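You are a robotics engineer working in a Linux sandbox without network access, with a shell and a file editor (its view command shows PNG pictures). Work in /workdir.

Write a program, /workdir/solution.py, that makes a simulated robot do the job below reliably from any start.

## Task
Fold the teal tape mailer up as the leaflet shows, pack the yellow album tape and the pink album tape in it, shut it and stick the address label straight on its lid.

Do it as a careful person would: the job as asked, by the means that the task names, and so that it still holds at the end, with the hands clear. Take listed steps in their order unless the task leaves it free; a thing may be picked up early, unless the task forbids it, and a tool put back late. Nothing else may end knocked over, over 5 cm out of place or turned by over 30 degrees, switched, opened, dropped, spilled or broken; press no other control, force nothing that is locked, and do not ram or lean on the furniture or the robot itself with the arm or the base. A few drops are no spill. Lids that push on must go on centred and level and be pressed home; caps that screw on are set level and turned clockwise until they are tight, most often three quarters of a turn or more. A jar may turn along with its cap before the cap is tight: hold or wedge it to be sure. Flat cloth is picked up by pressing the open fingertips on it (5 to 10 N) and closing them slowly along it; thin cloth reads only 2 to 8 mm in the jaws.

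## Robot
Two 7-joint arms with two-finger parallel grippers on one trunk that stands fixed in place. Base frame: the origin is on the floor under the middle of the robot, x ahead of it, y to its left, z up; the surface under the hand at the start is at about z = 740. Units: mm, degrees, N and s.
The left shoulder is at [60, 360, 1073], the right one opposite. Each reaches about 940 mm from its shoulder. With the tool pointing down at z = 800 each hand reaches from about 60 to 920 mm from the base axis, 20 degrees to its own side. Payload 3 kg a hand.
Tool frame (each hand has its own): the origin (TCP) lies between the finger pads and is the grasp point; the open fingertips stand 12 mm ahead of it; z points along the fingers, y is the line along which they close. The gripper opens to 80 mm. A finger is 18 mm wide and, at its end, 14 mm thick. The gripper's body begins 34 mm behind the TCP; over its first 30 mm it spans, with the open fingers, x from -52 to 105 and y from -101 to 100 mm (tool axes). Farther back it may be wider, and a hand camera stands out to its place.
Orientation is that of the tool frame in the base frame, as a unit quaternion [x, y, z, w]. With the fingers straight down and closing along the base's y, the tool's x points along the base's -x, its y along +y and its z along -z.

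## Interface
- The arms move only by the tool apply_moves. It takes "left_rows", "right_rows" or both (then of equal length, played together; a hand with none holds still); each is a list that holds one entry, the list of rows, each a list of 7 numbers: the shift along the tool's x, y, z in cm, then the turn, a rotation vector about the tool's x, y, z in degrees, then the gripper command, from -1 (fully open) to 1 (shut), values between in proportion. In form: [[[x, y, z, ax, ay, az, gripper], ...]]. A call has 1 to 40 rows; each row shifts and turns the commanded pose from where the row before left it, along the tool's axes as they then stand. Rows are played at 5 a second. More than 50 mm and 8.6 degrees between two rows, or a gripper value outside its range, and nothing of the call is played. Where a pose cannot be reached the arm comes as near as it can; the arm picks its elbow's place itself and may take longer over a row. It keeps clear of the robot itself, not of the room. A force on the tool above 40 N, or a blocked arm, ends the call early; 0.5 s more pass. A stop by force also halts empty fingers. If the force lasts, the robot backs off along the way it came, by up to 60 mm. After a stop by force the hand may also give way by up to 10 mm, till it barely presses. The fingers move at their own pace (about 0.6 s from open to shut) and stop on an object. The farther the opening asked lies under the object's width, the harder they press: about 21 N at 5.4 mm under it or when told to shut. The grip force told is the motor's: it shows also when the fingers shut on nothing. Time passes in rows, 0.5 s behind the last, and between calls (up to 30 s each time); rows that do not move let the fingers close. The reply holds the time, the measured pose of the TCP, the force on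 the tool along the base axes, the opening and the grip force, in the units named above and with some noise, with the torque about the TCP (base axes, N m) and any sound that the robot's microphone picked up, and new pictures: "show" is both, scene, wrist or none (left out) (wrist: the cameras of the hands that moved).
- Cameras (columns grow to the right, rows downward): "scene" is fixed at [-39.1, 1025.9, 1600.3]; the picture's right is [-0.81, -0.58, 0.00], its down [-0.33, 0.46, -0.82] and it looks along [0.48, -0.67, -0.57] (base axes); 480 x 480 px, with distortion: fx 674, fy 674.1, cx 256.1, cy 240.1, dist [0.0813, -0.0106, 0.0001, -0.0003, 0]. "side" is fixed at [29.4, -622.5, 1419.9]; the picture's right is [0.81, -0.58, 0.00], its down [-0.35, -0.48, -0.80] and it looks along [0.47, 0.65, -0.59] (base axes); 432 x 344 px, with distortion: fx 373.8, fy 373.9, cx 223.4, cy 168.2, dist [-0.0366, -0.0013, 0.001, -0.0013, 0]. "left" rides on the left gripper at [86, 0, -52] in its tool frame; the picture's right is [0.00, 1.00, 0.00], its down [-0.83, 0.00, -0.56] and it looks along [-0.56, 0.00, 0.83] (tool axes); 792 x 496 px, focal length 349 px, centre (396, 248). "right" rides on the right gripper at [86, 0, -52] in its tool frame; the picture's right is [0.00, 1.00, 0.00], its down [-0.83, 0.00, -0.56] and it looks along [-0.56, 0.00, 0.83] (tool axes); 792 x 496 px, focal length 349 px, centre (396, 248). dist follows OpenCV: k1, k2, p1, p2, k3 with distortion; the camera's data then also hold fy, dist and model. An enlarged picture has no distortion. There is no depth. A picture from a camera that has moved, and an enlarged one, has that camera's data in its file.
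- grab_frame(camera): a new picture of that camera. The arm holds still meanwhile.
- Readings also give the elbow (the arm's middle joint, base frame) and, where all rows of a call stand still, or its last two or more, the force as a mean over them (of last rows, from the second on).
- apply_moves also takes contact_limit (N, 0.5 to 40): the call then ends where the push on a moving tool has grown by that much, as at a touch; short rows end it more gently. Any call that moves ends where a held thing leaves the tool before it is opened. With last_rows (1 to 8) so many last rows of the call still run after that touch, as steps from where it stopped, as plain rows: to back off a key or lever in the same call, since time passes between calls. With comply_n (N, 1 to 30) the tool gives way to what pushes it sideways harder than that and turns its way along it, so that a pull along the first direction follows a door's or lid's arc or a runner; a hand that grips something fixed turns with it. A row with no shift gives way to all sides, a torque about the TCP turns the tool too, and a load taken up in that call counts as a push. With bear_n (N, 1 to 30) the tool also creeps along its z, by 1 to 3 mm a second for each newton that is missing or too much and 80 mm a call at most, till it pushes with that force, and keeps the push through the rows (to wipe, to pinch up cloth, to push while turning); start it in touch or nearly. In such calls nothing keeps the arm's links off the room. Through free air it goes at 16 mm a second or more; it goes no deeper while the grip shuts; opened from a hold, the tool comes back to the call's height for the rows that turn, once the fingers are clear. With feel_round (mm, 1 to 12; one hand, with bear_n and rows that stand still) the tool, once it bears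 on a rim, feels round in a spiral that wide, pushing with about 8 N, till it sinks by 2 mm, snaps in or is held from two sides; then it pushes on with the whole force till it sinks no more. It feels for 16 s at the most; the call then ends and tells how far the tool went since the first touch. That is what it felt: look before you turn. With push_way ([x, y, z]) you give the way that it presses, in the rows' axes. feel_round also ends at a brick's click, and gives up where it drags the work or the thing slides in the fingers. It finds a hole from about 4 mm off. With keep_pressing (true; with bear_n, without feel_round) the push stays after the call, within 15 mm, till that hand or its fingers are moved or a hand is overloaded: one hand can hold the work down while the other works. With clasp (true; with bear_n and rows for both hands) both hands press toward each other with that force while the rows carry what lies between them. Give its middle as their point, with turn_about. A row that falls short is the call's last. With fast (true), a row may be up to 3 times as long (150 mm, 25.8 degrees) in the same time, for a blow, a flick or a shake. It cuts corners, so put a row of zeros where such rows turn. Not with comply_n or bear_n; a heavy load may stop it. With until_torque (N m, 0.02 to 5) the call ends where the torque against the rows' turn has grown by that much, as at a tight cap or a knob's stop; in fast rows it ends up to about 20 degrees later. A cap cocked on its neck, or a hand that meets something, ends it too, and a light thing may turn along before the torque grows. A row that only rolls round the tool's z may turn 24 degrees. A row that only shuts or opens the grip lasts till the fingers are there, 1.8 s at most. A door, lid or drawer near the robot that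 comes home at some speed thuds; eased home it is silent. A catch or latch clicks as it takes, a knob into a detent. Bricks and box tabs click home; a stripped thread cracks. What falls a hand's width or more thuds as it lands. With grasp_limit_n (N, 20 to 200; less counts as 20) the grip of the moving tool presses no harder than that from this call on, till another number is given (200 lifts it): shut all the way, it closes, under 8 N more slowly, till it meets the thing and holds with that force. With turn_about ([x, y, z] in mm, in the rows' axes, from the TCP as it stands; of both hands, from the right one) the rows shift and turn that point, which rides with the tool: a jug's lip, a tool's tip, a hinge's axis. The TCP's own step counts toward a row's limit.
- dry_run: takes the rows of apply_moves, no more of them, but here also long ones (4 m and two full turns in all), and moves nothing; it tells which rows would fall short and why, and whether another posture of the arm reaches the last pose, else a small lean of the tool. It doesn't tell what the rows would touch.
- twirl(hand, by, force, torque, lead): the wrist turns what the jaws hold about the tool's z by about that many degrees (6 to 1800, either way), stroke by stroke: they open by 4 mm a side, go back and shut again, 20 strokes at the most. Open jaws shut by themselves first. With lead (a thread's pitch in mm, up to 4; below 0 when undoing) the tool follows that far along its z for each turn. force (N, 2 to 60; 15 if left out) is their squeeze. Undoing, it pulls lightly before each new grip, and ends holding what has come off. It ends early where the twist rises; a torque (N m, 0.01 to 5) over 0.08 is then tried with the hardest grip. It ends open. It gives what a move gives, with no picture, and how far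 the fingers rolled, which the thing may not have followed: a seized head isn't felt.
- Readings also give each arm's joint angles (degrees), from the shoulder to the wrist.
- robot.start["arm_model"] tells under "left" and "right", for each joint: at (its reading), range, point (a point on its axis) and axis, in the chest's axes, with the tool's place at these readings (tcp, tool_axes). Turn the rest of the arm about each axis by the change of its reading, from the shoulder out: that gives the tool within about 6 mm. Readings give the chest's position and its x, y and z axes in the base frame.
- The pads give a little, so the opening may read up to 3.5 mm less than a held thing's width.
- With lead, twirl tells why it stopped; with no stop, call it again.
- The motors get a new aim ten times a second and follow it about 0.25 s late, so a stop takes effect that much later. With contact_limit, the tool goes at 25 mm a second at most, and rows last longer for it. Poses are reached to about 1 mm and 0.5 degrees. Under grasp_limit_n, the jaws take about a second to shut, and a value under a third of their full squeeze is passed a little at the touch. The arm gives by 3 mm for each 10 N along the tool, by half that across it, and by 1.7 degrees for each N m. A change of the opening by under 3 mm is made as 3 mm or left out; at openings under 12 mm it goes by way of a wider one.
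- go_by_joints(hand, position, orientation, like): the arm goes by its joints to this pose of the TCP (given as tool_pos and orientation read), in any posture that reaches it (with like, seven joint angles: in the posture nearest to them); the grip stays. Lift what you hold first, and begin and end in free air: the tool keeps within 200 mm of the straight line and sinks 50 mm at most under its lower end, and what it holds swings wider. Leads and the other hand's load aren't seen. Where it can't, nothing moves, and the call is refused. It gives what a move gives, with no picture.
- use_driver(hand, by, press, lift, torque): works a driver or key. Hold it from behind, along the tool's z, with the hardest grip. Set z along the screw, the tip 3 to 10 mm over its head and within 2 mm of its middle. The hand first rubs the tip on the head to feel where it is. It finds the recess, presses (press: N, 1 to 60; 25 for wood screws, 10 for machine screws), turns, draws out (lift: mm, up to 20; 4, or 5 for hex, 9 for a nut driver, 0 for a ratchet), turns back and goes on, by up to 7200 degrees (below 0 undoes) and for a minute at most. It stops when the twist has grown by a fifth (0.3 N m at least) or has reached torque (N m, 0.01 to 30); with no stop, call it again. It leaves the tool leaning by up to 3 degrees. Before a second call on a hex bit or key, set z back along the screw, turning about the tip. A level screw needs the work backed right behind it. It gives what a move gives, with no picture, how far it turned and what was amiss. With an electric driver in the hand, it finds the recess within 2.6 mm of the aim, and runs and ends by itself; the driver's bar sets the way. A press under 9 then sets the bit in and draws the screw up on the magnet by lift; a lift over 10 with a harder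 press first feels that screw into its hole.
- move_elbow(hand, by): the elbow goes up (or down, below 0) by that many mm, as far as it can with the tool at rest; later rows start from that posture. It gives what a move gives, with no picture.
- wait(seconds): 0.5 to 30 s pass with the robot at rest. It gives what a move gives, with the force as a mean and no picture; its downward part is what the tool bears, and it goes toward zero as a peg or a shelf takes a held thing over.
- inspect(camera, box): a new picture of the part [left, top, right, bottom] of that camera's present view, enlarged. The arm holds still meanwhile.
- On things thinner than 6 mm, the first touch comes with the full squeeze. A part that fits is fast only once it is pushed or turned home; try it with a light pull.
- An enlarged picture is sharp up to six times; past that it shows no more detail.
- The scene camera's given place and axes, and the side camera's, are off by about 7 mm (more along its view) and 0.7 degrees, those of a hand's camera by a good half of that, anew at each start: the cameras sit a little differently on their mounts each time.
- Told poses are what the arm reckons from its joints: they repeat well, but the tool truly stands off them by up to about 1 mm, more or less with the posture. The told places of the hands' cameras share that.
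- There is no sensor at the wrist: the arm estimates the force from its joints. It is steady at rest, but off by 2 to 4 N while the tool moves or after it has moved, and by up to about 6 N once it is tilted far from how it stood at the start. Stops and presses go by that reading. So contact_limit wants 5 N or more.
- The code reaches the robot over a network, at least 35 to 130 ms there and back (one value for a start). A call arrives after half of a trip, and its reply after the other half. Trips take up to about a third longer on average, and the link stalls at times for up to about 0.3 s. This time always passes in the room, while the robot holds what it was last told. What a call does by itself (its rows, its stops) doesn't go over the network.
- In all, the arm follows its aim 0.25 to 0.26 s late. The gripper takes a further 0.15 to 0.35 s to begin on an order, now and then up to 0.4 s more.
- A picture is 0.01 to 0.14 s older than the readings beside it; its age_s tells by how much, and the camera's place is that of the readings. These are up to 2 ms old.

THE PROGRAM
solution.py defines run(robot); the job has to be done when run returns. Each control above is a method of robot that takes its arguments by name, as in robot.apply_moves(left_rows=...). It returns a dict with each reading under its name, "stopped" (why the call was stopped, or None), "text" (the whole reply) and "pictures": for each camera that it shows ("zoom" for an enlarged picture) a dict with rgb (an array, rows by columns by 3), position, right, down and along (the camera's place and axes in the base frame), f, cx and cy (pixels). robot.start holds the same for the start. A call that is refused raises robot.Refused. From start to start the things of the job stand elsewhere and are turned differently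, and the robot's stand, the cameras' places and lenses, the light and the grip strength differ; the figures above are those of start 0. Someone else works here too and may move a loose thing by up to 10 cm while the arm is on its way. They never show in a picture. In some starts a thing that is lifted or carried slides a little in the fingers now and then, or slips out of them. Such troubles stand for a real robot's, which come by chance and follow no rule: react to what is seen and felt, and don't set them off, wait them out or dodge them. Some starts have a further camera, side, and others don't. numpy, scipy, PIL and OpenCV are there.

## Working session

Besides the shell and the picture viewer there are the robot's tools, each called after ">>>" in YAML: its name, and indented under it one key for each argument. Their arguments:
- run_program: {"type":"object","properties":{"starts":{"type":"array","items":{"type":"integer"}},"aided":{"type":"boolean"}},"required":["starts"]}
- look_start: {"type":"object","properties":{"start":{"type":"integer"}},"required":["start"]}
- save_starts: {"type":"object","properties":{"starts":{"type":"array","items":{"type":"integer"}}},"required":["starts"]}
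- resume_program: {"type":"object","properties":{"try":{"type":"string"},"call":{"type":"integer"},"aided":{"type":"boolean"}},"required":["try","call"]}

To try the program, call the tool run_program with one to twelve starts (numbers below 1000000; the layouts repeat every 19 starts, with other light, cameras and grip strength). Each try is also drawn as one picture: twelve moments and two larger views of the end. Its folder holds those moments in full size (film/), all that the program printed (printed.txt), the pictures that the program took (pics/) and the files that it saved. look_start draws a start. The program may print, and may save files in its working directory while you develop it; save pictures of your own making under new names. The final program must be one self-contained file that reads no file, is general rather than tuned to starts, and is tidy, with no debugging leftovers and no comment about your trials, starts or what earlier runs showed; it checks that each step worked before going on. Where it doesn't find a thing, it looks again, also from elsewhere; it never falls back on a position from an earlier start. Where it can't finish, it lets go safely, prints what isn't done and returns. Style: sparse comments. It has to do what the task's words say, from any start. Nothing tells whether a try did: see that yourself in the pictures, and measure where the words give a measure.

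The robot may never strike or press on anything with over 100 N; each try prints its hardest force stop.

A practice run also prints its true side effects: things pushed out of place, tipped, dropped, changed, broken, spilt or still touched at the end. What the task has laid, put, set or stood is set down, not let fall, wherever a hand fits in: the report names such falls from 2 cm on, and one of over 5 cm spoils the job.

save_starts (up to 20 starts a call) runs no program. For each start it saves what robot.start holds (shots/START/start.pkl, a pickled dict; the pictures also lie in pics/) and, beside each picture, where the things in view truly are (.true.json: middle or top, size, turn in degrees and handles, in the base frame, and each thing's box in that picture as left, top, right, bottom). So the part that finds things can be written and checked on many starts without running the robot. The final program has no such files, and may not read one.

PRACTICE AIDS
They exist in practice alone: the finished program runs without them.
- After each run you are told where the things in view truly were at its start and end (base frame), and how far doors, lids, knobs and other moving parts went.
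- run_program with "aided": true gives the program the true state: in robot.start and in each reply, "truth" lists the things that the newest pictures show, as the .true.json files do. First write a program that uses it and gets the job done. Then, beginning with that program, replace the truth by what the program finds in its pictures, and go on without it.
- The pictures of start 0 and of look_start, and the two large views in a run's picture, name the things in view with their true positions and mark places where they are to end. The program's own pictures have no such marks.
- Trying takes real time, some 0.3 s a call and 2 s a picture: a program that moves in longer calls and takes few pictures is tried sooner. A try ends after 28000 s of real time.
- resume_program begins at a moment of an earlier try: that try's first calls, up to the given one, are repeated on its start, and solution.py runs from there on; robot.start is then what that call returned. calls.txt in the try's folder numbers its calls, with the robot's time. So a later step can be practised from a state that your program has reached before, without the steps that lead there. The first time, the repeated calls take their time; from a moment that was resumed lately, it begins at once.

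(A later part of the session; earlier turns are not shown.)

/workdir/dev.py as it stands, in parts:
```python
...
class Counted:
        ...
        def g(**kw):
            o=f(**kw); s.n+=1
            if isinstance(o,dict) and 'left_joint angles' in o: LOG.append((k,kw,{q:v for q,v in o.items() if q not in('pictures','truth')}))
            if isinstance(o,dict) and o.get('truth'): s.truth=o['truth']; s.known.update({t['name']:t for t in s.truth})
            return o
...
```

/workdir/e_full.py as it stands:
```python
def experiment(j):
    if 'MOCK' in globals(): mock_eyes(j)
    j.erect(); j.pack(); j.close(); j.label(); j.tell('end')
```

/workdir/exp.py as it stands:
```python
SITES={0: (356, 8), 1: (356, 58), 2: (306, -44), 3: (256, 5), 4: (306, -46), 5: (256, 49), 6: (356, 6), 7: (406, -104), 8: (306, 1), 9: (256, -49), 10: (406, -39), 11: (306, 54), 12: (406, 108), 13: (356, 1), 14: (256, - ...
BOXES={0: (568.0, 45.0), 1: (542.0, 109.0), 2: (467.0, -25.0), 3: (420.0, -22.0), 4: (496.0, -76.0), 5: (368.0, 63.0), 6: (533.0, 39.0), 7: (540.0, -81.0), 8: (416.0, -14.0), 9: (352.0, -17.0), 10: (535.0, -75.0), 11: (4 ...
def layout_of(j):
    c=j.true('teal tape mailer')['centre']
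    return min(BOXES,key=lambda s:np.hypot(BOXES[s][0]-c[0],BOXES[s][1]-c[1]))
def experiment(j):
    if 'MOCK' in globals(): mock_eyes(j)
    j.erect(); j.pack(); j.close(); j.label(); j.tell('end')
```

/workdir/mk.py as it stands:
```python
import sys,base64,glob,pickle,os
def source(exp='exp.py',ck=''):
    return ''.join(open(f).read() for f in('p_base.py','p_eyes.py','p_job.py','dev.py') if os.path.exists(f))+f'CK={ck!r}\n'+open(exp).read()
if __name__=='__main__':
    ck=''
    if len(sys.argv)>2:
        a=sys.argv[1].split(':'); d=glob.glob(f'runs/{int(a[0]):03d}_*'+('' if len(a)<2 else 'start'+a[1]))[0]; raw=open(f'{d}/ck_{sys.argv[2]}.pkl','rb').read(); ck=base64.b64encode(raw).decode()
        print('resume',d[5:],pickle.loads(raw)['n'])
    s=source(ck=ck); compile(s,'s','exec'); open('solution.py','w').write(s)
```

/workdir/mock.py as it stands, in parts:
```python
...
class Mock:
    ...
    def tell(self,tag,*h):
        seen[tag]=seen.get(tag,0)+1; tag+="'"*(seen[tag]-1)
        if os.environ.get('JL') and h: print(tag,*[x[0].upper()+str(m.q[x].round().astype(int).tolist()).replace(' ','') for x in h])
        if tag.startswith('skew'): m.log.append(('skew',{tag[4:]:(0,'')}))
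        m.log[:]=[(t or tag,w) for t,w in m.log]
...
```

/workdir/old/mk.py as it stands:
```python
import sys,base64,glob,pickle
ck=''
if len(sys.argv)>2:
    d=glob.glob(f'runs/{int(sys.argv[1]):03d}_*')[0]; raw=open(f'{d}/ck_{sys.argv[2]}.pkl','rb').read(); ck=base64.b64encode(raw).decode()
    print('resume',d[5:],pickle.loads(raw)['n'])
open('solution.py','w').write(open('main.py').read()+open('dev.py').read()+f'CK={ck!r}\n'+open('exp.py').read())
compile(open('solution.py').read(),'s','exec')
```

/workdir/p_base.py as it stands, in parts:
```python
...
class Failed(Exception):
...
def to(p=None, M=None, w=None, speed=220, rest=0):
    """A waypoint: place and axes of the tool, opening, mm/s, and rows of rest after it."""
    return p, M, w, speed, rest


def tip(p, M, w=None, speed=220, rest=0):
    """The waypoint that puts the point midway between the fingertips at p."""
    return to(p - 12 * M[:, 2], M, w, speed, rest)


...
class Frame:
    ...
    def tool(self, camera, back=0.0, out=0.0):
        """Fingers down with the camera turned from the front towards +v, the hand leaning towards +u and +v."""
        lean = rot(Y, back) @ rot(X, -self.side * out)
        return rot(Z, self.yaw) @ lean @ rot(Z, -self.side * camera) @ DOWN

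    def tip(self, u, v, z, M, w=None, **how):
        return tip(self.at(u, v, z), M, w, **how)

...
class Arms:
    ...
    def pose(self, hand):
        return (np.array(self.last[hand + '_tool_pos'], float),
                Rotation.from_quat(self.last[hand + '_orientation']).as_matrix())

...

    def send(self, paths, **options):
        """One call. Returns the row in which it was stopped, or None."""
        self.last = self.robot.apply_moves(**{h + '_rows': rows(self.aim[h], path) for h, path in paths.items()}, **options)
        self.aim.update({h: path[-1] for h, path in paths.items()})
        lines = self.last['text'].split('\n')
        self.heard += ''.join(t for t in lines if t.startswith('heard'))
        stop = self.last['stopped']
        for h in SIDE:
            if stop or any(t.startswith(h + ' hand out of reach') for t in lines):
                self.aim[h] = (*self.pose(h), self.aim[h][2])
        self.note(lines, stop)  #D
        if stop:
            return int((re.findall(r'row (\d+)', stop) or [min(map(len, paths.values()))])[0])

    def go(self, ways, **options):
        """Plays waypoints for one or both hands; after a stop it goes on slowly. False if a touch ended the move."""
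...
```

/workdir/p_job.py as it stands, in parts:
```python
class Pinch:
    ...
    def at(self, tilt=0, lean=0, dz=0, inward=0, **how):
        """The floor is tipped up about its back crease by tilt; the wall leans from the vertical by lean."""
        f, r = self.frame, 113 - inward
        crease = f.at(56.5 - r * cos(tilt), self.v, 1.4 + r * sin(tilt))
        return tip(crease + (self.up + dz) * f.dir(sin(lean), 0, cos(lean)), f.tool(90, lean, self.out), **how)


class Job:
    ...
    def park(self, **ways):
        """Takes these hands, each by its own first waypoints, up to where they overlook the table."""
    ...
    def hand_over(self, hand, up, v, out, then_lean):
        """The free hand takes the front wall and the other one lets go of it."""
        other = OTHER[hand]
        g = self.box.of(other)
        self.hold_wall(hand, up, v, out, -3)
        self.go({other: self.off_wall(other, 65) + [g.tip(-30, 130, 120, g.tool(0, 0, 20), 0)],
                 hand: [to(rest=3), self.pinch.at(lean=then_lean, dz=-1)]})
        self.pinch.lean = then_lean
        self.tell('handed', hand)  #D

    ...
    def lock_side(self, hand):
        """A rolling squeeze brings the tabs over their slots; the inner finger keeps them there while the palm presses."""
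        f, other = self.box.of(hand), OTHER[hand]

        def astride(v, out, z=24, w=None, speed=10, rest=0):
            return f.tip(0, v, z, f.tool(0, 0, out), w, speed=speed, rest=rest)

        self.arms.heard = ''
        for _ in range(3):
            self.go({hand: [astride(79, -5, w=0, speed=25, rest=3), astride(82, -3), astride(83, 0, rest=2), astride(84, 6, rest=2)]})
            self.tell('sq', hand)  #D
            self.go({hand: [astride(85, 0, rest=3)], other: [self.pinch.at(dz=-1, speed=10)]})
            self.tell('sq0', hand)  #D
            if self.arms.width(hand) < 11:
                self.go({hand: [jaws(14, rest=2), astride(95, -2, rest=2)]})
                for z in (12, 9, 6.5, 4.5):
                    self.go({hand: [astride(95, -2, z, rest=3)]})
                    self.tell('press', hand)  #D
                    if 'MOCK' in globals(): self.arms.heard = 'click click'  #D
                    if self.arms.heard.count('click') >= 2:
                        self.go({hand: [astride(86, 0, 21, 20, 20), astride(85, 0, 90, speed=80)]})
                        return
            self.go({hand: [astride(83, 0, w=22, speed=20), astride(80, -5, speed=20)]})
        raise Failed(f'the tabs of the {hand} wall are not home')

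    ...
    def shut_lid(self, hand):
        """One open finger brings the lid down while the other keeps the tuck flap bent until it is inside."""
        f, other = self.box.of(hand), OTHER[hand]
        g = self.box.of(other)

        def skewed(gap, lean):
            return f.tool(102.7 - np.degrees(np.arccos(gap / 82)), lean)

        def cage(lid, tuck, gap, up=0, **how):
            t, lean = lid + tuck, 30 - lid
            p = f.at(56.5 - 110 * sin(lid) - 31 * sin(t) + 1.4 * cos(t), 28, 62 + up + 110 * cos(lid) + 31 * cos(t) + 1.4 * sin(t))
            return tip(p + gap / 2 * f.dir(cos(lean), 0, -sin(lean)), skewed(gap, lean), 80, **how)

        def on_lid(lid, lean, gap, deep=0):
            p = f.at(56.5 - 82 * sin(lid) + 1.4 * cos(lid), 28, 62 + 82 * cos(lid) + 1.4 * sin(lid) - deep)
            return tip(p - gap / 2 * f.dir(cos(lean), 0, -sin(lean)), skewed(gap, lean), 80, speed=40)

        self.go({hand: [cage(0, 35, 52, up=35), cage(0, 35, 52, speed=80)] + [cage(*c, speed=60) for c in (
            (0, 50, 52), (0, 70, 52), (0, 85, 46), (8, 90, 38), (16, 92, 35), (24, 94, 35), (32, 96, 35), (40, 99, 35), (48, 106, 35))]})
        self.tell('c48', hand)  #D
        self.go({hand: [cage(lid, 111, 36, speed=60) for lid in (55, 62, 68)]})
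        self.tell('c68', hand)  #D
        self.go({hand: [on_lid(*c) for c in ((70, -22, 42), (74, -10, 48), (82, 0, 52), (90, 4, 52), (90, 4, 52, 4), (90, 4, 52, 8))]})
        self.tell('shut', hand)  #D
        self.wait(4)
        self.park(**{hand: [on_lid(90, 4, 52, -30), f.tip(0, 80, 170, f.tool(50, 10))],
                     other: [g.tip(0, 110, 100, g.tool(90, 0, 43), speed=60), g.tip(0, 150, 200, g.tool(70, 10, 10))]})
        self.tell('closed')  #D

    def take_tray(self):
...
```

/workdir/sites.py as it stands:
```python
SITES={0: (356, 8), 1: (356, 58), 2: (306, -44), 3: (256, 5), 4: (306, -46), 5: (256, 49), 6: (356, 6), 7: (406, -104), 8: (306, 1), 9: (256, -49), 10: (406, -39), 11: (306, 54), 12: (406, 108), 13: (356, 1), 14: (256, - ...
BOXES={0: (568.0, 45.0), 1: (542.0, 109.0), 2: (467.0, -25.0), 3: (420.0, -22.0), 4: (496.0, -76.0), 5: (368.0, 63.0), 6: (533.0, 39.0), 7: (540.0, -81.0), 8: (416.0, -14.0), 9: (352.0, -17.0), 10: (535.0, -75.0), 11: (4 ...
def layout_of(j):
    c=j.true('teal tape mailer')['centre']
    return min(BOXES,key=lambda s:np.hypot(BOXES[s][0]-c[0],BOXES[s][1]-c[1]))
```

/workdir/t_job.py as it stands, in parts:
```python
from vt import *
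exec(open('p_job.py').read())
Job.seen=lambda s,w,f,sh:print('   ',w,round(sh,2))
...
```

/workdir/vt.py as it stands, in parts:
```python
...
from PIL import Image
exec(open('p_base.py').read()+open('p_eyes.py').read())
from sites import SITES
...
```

```bash
cd /workdir && python3 - <<'EOF'
s=open('p_job.py').read()
s=s.replace("""[g.tip(-30, 130, 120, g.tool(0, 0, 20), 0)],
                 hand: [to(rest=3), self.pinch.at(lean=then_lean, dz=-1)]})
        self.pinch.lean = then_lean
""","""[g.tip(-30, 130, 120, g.tool(0, 8, 20), 0)],
                 hand: [to(rest=3), self.pinch.at(lean=then_lean, dz=-1)]})
        self.pinch.lean = then_lean
        if self.arms.elbow_is_up(other):
            self.park(**{other: []})
""")
open('p_job.py','w').write(s)
s=open('p_base.py').read()
s=s.replace("""    def send(self""","""    def elbow_is_up(self, hand):
        return self.last[hand + '_joint angles'][1] < 35

    def send(self""")
open('p_base.py','w').write(s)
EOF
for s in 88 76 78 80 83 85 89 94; do echo == $s; grep -A9 "ck shut_lid" runs/086_start$s/trace.txt | grep -v "^\[\|>" | sed 's/~[YP][^ ]*//g; s/ [lr]iw=[0-9]*//g; s/ [lr]wt=[0-9]*//g' | cut -c1-200|head -6; grep "^creased\|^bent\|^palm" runs/086_start$s/trace.txt | grep -o "tuck=[0-9]*" | tr '\n' ' '; echo; done
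```

```text
== 88
c48 #159 t392 L(-26,28,115.2) F(-3,2,4) w79.9 box(1,3,1) y0 t0 lid=49 llw=98 rlw=96 tuck=99  
c68 #160 t394 L(-35,28,92.5) F(-0,4,26) w80.1 box(1,4,1) y1 t0 lid=60 llw=98 rlw=96 tuck=106  
  ! 161 stopped in row 6 (left hand): the force on the tool passed its limit at 51 N (the readings
shut #162 t398 L(-51,26,67.0) F(-4,3,25) w79.2 box(4,5,1) y2 t0 lid=88 llw=98 rlw=96 tuck=29  
closed #167 t411 box(4,6,1) y2 t0 lid=53 llw=98 rlw=96 tuck=44  
fail #181 t420 L(-83,274,325.0) F(-1,-0,0) w79.6 R(-83,-196,324.9) F(0,-0,0) w79.6 box(4,6,1) y2 t0 lid=53 llw=98 rlw=96 tuck=44  
tuck=27 tuck=84 tuck=46 
== 76
c48 #159 t396 L(-26,28,115.2) F(-2,4,4) w79.9 box(0,1,1) y0 t0 lid=50 llw=97 rlw=97 tuck=101  
c68 #160 t398 L(-35,28,84.1) F(-1,4,3) w79.9 box(0,1,1) y0 t0 lid=67 llw=97 rlw=97 tuck=108  
shut #161 t400 L(-52,28,62.7) F(-2,5,17) w79.6 box(0,1,1) y0 t0 lid=92 rlw=97 tuck=88  
closed #166 t414 box(0,1,1) y0 t0 llw=97 rlw=97  
skewl0 #175 t421 L(20,379,155.5) F(1,4,2) w79.9 box(0,-1,1) y-0 t0 llw=97  
tuck=27 tuck=87 tuck=47 
== 78
c48 #159 t392 L(-25,27,114.8) F(-2,-4,4) w80.0 box(1,0,1) y0 t0 lid=48 llw=97 rlw=98 tuck=102  
c68 #160 t393 L(-34,28,83.9) F(-2,-3,2) w80.0 box(1,0,1) y0 t0 lid=67 llw=97 rlw=98 tuck=109  
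shut #161 t396 L(-51,28,62.6) F(-4,3,15) w80.0 box(1,0,1) y0 t0 lid=92 rlw=98 tuck=88  
closed #166 t410 box(1,0,1) y0 t0 llw=97 rlw=98  
skewl0 #175 t415 L(14,371,155.6) F(0,-2,-1) w80.0 box(1,-1,1) y-0 t0 llw=97  
tuck=28 tuck=88 tuck=48 
== 80
c48 #159 t393 L(-26,28,114.5) F(-3,1,2) w80.0 box(0,0,1) y0 t0 lid=50 llw=97 rlw=99 tuck=101  
c68 #160 t395 L(-35,28,83.7) F(-3,1,2) w80.0 box(0,0,1) y0 t0 lid=67 llw=97 rlw=99 tuck=108  
shut #161 t397 L(-52,27,62.8) F(-2,2,15) w80.0 box(0,0,1) y0 t0 lid=92 rlw=99 tuck=88  
closed #166 t411 box(0,1,1) y0 t0 llw=97 rlw=99  
skewr0 #176 t418 R(-34,323,154.8) F(-1,-0,-1) w79.6 box(2,-0,1) y-0 t0 lid=92 llw=97 tuck=88  
tuck=27 tuck=86 tuck=47 
== 83
c48 #158 t401 L(-26,28,115.0) F(-2,-1,3) w79.9 box(-1,3,1) y0 t0 lid=48 llw=99 rlw=100 tuck=102  
c68 #159 t402 L(-36,28,83.9) F(-5,1,2) w79.9 box(-1,3,1) y0 t0 lid=67 llw=99 rlw=100 tuck=107  
shut #160 t405 L(-52,28,63.0) F(-2,0,13) w79.6 box(-1,3,1) y0 t0 lid=92 rlw=99 tuck=88  
closed #165 t418 box(-1,3,1) y0 t0 lid=92 llw=99 tuck=88  
skewl0 #174 t424 L(13,325,155.2) F(-0,0,1) w79.7 box(-2,-0,1) y-0 t0 lid=92 llw=99  
tuck=27 tuck=86 tuck=47 
== 85
c48 #158 t398 L(-26,27,114.8) F(-2,-2,4) w80.0 box(-1,1,1) y0 t0 lid=48 llw=97 rlw=98 tuck=103  
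c68 #159 t399 L(-35,28,83.5) F(-1,-1,7) w80.0 box(-1,1,1) y0 t0 lid=67 llw=97 rlw=98 tuck=110  
shut #160 t402 L(-52,28,63.0) F(2,1,16) w79.5 box(-1,1,1) y0 t0 lid=92 rlw=98 tuck=88  
closed #165 t415 box(-1,1,1) y0 t0 llw=97 rlw=98  
skewr0 #175 t423 R(-32,318,155.0) F(-1,-1,1) w80.0 box(0,-1,1) y-0 t0 lid=92 llw=97 tuck=88  
tuck=28 tuck=88 tuck=48 
== 89
c48 #172 t413 L(-26,28,113.6) F(-4,0,1) w79.9 box(0,0,1) y0 t0 lid=49 llw=97 rlw=96 tuck=103  
c68 #173 t414 L(-35,28,83.4) F(-2,0,-1) w79.9 box(0,0,1) y0 t0 lid=68 llw=97 rlw=96 tuck=108  
shut #174 t417 L(-52,28,62.7) F(-5,1,13) w79.6 box(0,0,1) y0 t0 lid=92 rlw=96 tuck=88  
closed #179 t430 box(0,0,1) y0 t0 llw=97 rlw=96  
skewr15 #209 t447 R(10,347,155.1) F(-0,2,-2) w79.9 box(1,-1,1) y0 t0 lid=92 llw=97  
tuck=27 tuck=87 tuck=47 
== 94
c48 #159 t398 L(-26,28,115.0) F(-3,-0,2) w80.0 box(0,4,1) y0 t0 lid=48 llw=98 rlw=97 tuck=101  
c68 #160 t400 L(-35,29,83.3) F(-0,1,1) w80.0 box(1,5,1) y0 t0 lid=68 llw=98 rlw=97 tuck=107  
shut #161 t402 L(-52,28,62.7) F(-4,4,16) w79.7 box(1,5,1) y0 t0 lid=92 rlw=97 tuck=88  
closed #166 t415 box(1,5,1) y0 t0 llw=98 rlw=97  
swung #176 t420 L(15,345,155.3) F(2,1,-0) w80.0 box(1,1,1) y-0 t0 llw=98  
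tuck=28 tuck=87 tuck=48 
```

```bash
cd /workdir && for s in 67 68 76 78 80 82 83 85 88 89 94; do echo == $s; grep "^sq0\|^press\|!" runs/086_start$s/trace.txt | sed 's/ box([^)]*) y[-0-9]* t[0-9]*//; s/ [lr][bf]e=[0-9]*//g; s/ [lr]iw=[0-9]*//g; s/ #[0-9]* t[0-9]*//; s/heard: //' | cut -c1-130 | awk '{printf "%s | ", $0} END{print ""}' | sed 's/ [lr]ow=[0-9]*//g; s/ [bf]w=[0-9]*//g; s/ lid=[-0-9]*//g; s/press [LR]([-0-9]*,[-0-9]*,/p/g; s/sq0 [LR]([-0-9,.]*) F([-0-9,]*)/\nsq/g' ; done
```

```text
== 67

sq w9.0 tab(81.9,4.1)o90.4 rwt=60 | p19.1) F(-4,4,16) w14.2 tab(81.9,1.9)o89.7 rwt=82 click, click | 
sq w9.2 tab(82.0,3.0)o89.9 lwt=71 rwt=80 | p18.9) F(-1,-5,14) w15.1 tab(82.0,1.7)o89.6 lwt=83 rwt=80 click, click |   ! 105 stopped in row 5 (right hand): the force on the tool changed by as much as was asked; the  | 
== 68

sq w8.9 tab(81.9,4.1)o90.4 rwt=60 | p18.6) F(-3,7,13) w14.5 tab(82.0,2.0)o89.7 rwt=80 click, click | 
sq w9.2 tab(82.0,3.0)o90.0 lwt=71 rwt=80 | p20.3) F(-3,-7,21) w15.2 tab(80.7,3.2)o89.9 lwt=69 rwt=80 | p20.2) F(-3,-3,29) w14.9 tab(80.7,3.2)o89.9 lwt=69 rwt=80 |   ! 88 stopped in row 4 (left hand): the force on the tool passed its limit at 40 N (the readings | p17.7) F(-2,-5,32) w14.2 tab(81.5,0.7)o89.6 lwt=93 rwt=80 | 
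== 76

sq w8.8 tab(81.9,4.1)o90.4 rwt=60 | p19.0) F(-3,5,14) w14.6 tab(81.9,2.0)o89.7 rwt=81 click, click | 
sq w9.5 tab(81.9,2.5)o89.8 lwt=76 rwt=81 | p19.0) F(-2,-3,16) w15.6 tab(82.0,1.8)o89.7 lwt=82 rwt=81 click, click | 
== 78

sq w9.0 tab(81.9,4.1)o90.4 rwt=60 | p18.9) F(-5,6,18) w14.1 tab(82.0,2.0)o89.7 rwt=81 click, click | 
sq w9.3 tab(81.9,3.1)o90.0 lwt=70 rwt=80 | p19.0) F(-1,-9,14) w15.4 tab(82.0,1.9)o89.7 lwt=81 rwt=80 click, click | 
== 80

sq w8.9 tab(81.8,4.1)o90.4 rwt=60 | p19.5) F(-2,6,17) w14.2 tab(81.9,2.0)o89.7 rwt=81 click, click | 
sq w9.1 tab(82.0,3.1)o90.0 lwt=70 rwt=80 | p18.9) F(-2,-9,14) w15.0 tab(81.9,1.9)o89.7 lwt=82 rwt=80 click, click | 
== 82

sq w9.0 tab(81.9,3.9)o90.3 rwt=62 | p18.7) F(-3,6,12) w15.4 tab(82.0,1.9)o89.7 rwt=82 click, click | 
sq w9.3 tab(82.0,2.3)o89.9 lwt=77 rwt=82 | p18.4) F(-5,-5,16) w15.7 tab(82.0,1.7)o89.7 lwt=83 rwt=82 click, click | 
== 83

sq w8.8 tab(81.8,4.1)o90.4 llw=4 lwt=60 | p19.0) F(-4,-4,13) w14.2 tab(82.0,1.9)o89.7 lwt=81 click, click | 
sq w9.2 tab(82.0,3.1)o90.0 lwt=81 rwt=70 | p18.8) F(-1,8,18) w14.9 tab(82.0,1.7)o89.6 lwt=81 rwt=84 click, click | 
== 85

sq w9.0 tab(81.9,4.0)o90.4 rwt=61 | p18.8) F(-3,7,16) w15.0 tab(82.0,1.7)o89.6 rwt=83 click, click | 
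sq w9.5 tab(82.0,2.3)o89.7 lwt=78 rwt=82 | p19.3) F(-0,-7,15) w16.2 tab(82.0,1.7)o89.6 lwt=83 rwt=82 click, click |   ! 105 stopped in row 5 (right hand): the force on the tool changed by as much as was asked; the  | 
== 88

sq w9.0 tab(81.9,4.0)o90.4 rwt=61 | p19.2) F(-4,9,13) w15.4 tab(82.0,2.2)o89.7 rwt=78 | p18.7) F(-5,7,21) w15.0 tab(82.0,1.8)o89.7 rwt=83 click, click | 
sq w9.5 tab(82.0,2.4)o90.0 lwt=77 rwt=83 | p18.6) F(-0,-5,15) w15.4 tab(82.0,1.9)o89.7 lwt=82 rwt=83 click, click |   ! 161 stopped in row 6 (left hand): the force on the tool passed its limit at 51 N (the readings | 
== 89

sq w8.8 tab(81.9,4.1)o90.4 rwt=60 | p20.1) F(-5,1,19) w14.3 tab(81.9,3.4)o90.2 rwt=67 | p19.5) F(-5,3,24) w13.9 tab(81.9,2.8)o90.1 rwt=73 | p18.4) F(-6,2,29) w13.9 tab(82.0,1.7)o90.0 rwt=83 click, click | 
sq w9.2 tab(81.9,2.8)o89.9 lwt=73 rwt=84 | p18.9) F(-2,-11,15) w15.6 tab(82.0,1.8)o89.6 lwt=83 rwt=84 click, click |   ! 121 stopped in row 5 (right hand): the held thing left the tool; the commanded pose is now the | 
== 94

sq w9.1 tab(81.9,3.7)o90.2 rlw=5 rwt=64 | p18.5) F(-2,6,15) w15.0 tab(81.9,2.0)o89.7 rwt=80 click, click | 
sq w9.4 tab(81.9,2.6)o89.8 lwt=75 rwt=80 | p18.8) F(-2,-4,16) w15.1 tab(82.0,1.6)o89.6 lwt=84 rwt=80 click, click | 
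```

```bash
cd /workdir && python3 - <<'EOF'
s=open('p_job.py').read()
s=s.replace("""        for _ in range(3):
            self.go({hand: [astride(79""","""        for presses in ((12, 9), (12, 9, 6.5), (9, 6.5), (9, 6.5, 4.5)):
            self.go({hand: [astride(79""")
s=s.replace("for z in (12, 9, 6.5, 4.5):","for z in presses:")
old=s[s.index("        self.go({hand: [cage(0, 35, 52, up=35)"):s.index("        self.go({hand: [on_lid(*c) for c in ((70")]
new="""        self.go({hand: [cage(0, 35, 52, up=35), cage(0, 35, 52, speed=80)] + [cage(*c, speed=60) for c in (
            (0, 50, 52), (0, 70, 52), (0, 85, 46), (8, 90, 38), (16, 92, 35), (24, 94, 35), (32, 96, 35), (40, 99, 35))]})
        for tuck in (114, 118, 122):  # a tuck flap that is not bent enough lands on the front wall
            self.go({hand: [cage(48, tuck - 6, 35, speed=60), cage(54, tuck, 36, speed=40), cage(61, tuck, 36, speed=30),
                            cage(67, tuck - 3, 36, speed=30, rest=1)]})
            self.tell('c68', hand)  #D
            if self.arms.lag(hand) < 4.5:
                break
            self.go({hand: [cage(54, tuck, 36, speed=40)]})
        else:
            raise Failed('the tuck flap does not go in')
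"""
s=s.replace(old,new)
open('p_job.py','w').write(s)
s=open('p_base.py').read()
s=s.replace("""    def elbow_is_up(self""","""    def lag(self, hand):
        return np.linalg.norm(self.pose(hand)[0] - self.goal[hand][0])

    def elbow_is_up(self""")
open('p_base.py','w').write(s)
EOF
cat > e_lid.py <<'EOF'
def experiment(j):
    j.shut_lid('left')
EOF
cat sites.py e_lid.py > exp.py; python3 mk.py 86:88 shut_lid
```

```text
resume 086_start88 158
```

```bash
cd /workdir && python3 - <<'EOF'
s=open('p_job.py').read()
old=s[s.index("            self.go({hand: [cage(48, tuck - 6"):s.index("                break\n            self.go({hand: [cage(54")]
new="""            way = [cage(48, tuck - 6, 35, speed=60), cage(54, tuck, 36, speed=40), cage(61, tuck, 36, speed=30),
                   cage(67, tuck - 3, 36, speed=30, rest=1)]
            self.go({hand: way})
            self.tell(f'c68 {self.arms.short_of(hand, way[-1]):.1f}', hand)  #D
            if self.arms.short_of(hand, way[-1]) < 4.5:
"""
s=s.replace(old,new)
open('p_job.py','w').write(s)
s=open('p_base.py').read()
s=s.replace("""    def lag(self, hand):
        return np.linalg.norm(self.pose(hand)[0] - self.goal[hand][0])
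""","""    def short_of(self, hand, waypoint):
        return np.linalg.norm(self.pose(hand)[0] - waypoint[0])
""")
open('p_base.py','w').write(s)
EOF
python3 mk.py 86:88 shut_lid
```

```text
resume 086_start88 158
```

>>> resume_program:
  try: "086_start88"
  call: 158
  aided: true

```text
start 88: the program ran to its end; ended at 410 s after 8 calls; force stops 0; side effects: none; picture: runs/087_start88/film.png
truly, at the start (base frame, mm): teal tape mailer middle [551.0, 123.0, 741.0], turned -100.0 degrees; yellow album tape middle [571.0, -224.0, 783.0], turned -109.0 degrees; teal tape mailer inside top [554.0, 123.0, 743.0], turned -100.0 degrees; pink album tape middle [637.0, -247.0, 783.0], turned -109.0 degrees; address label middle [545.0, 454.0, 815.0], turned -82.0 degrees; tape holder middle [604.0, -236.0, 751.0], turned -109.0 degrees; teal tape mailer right inner wall middle [518.0, -60.0, 741.0], turned to 0.0 degrees (shut 90.0, open 0.0); teal tape mailer right wall top middle [524.0, -27.0, 741.0], turned to 0.0 degrees (shut 90.0, open 0.0); teal tape mailer right back ear middle [615.0, 0.0, 741.0], turned to 0.0 degrees (shut 90.0, open 0.0); teal tape mailer right outer wall middle [530.0, 6.0, 741.0], turned to -0.0 degrees (shut 90.0, open 0.0); teal tape mailer right lid wing middle [703.0, -5.0, 741.0], turned to 0.0 degrees (shut 90.0, open 0.0); teal tape mailer left front ear middle [486.0, 247.0, 741.0], turned to -0.0 degrees (shut 90.0, open 0.0); teal tape mailer right front ear middle [447.0, 30.0, 741.0], turned to -0.0 degrees (shut 90.0, open 0.0); pickup leaflet middle [826.0, -270.0, 873.0], turned 90.0 degrees; teal tape mailer left wall top middle [577.0, 274.0, 741.0], turned to 0.0 degrees (shut 90.0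, open 0.0); teal tape mailer left inner wall middle [583.0, 307.0, 741.0], turned to 0.0 degrees (shut 90.0, open 0.0)
truly, at the end (base frame, mm): teal tape mailer middle [479.0, 67.0, 741.0], turned -90.0 degrees; teal tape mailer inside top [483.0, 67.0, 743.0], turned -90.0 degrees; pink album tape middle [496.0, 65.0, 768.0], turned -90.0 degrees; address label middle [545.0, 454.0, 815.0], turned -82.0 degrees; teal tape mailer right wall top middle [480.0, -18.0, 803.0], turned to 83.2 degrees (shut 90.0, open 0.0); teal tape mailer right front ear middle [448.0, -18.0, 771.0], turned to 89.5 degrees (shut 90.0, open 0.0); teal tape mailer right outer wall middle [480.0, -21.0, 772.0], turned to 89.6 degrees (shut 90.0, open 0.0); teal tape mailer right lid wing middle [480.0, -7.0, 778.0], turned to 96.0 degrees (shut 90.0, open 0.0); teal tape mailer right inner wall middle [480.0, -14.0, 773.0], turned to 96.1 degrees (shut 90.0, open 0.0); teal tape mailer left wall top middle [479.0, 152.0, 803.0], turned to 83.2 degrees (shut 90.0, open 0.0); teal tape mailer right back ear middle [511.0, -18.0, 770.0], turned to 89.5 degrees (shut 90.0, open 0.0); teal tape mailer lid middle [480.0, 67.0, 800.0], turned to 91.5 degrees (shut 90.0, open 0.0); teal tape mailer left front ear middle [447.0, 152.0, 771.0], turned to 89.5 degrees (shut 90.0, open 0.0); teal tape mailer left outer wall middle [479.0, 156.0, 772.0], turned to 89.6 degrees (shut 90.0, open 0.0); teal tape mailer front wall middle [422.0, 67.0, 772.0], turned to 89.3 degrees (shut 90.0, open 0.0); teal tape mailer tuck flap middle [425.0, 67.0, 771.0], turned to 88.1 degrees (shut 90.0, open 0.0)
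truly, parts that move: teal tape mailer right inner wall turns from 90 (shut) to 0 (open) degrees: 0 at the start, 0 to 119.4 on the way, 96.1 at the end; teal tape mailer right wall top turns from 90 (shut) to 0 (open) degrees: 0 at the start, 0 to 83.4 on the way, 83.2 at the end; teal tape mailer right back ear turns from 90 (shut) to 0 (open) degrees: 0 at the start, -0.1 to 128.3 on the way, 89.5 at the end; teal tape mailer right outer wall turns from 90 (shut) to 0 (open) degrees: -0 at the start, -0.7 to 99.9 on the way, 89.6 at the end; teal tape mailer right lid wing turns from 90 (shut) to 0 (open) degrees: 0 at the start, -1.3 to 166.6 on the way, 96 at the end; teal tape mailer left front ear turns from 90 (shut) to 0 (open) degrees: -0 at the start, -0 to 150.1 on the way, 89.5 at the end; teal tape mailer right front ear turns from 90 (shut) to 0 (open) degrees: -0 at the start, -0 to 142.7 on the way, 89.5 at the end; teal tape mailer left wall top turns from 90 (shut) to 0 (open) degrees: 0 at the start, 0 to 99 on the way, 83.2 at the end
```

```bash
cd /workdir && sed 's/ [lr]iw=[0-9]*//g; s/ [lr]wt=[0-9]*//g' runs/087_start88/trace.txt | cut -c1-220; ls runs | tail -3; grep -n "short_of\|elbow_is_up\|presses" p_base.py p_job.py
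```

```text
c68 1.9 #160 t394 L(-35,28,85.7) F(-1,3,2) w80.1 box(1,3,1) y0 t0 lid=66 llw=98 rlw=96 tuck=106 ~P(18,1,28)y-90t180 ~Y(-9,3,11)y-90t180
shut #161 t397 L(-52,28,62.3) F(-3,2,14) w79.2 box(1,3,1) y0 t0 lid=92 rlw=96 tuck=88 ~P(18,1,28)y-90t180 ~Y(-9,3,11)y-90t180
closed #166 t410 box(1,3,1) y0 t0 lid=92 rlw=96 ~P(18,1,28)y-90t180 ~Y(-9,3,11)y-90t180
086_start89
086_start94
087_start88
p_base.py:153:    def short_of(self, hand, waypoint):
p_base.py:156:    def elbow_is_up(self, hand):
p_job.py:252:        if self.arms.elbow_is_up(other):
p_job.py:358:        """A rolling squeeze brings the tabs over their slots; the inner finger keeps them there while the palm presses."""
p_job.py:365:        for presses in ((12, 9), (12, 9, 6.5), (9, 6.5), (9, 6.5, 4.5)):
p_job.py:372:                for z in presses:
p_job.py:582:            self.tell(f'c68 {self.arms.short_of(hand, way[-1]):.1f}', hand)  #D
p_job.py:583:            if self.arms.short_of(hand, way[-1]) < 4.5:
```

```bash
cd /workdir && cat sites.py e_full.py > exp.py && LIM=2 python3 mock.py exp.py | cut -c1-200; python3 mk.py
```

```text
in | R:lid body [19x 0]
out | R:lid body [19x 0]
skew | l0  [11x 0]; l15  [3]; r0  [4 5 9 14 15]; r20  [8 16]
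skewl15 | L j2 [3]
be | L:labelfe cam [5:1]
wing | R j2 [10:2]
lab | nearL  [13:-6 17:-32]
labup | nearL  [13:1 17:-25]
labpinch | nearL  [13:-3 17:-28]
peeled | nearL  [13:-3 17:-28]
turned | nearR  [15:-4]
be' | R:picksup body [15]
end | Jr:pickup l6 [15]
skewl0 | nearL  [17:-23]
```

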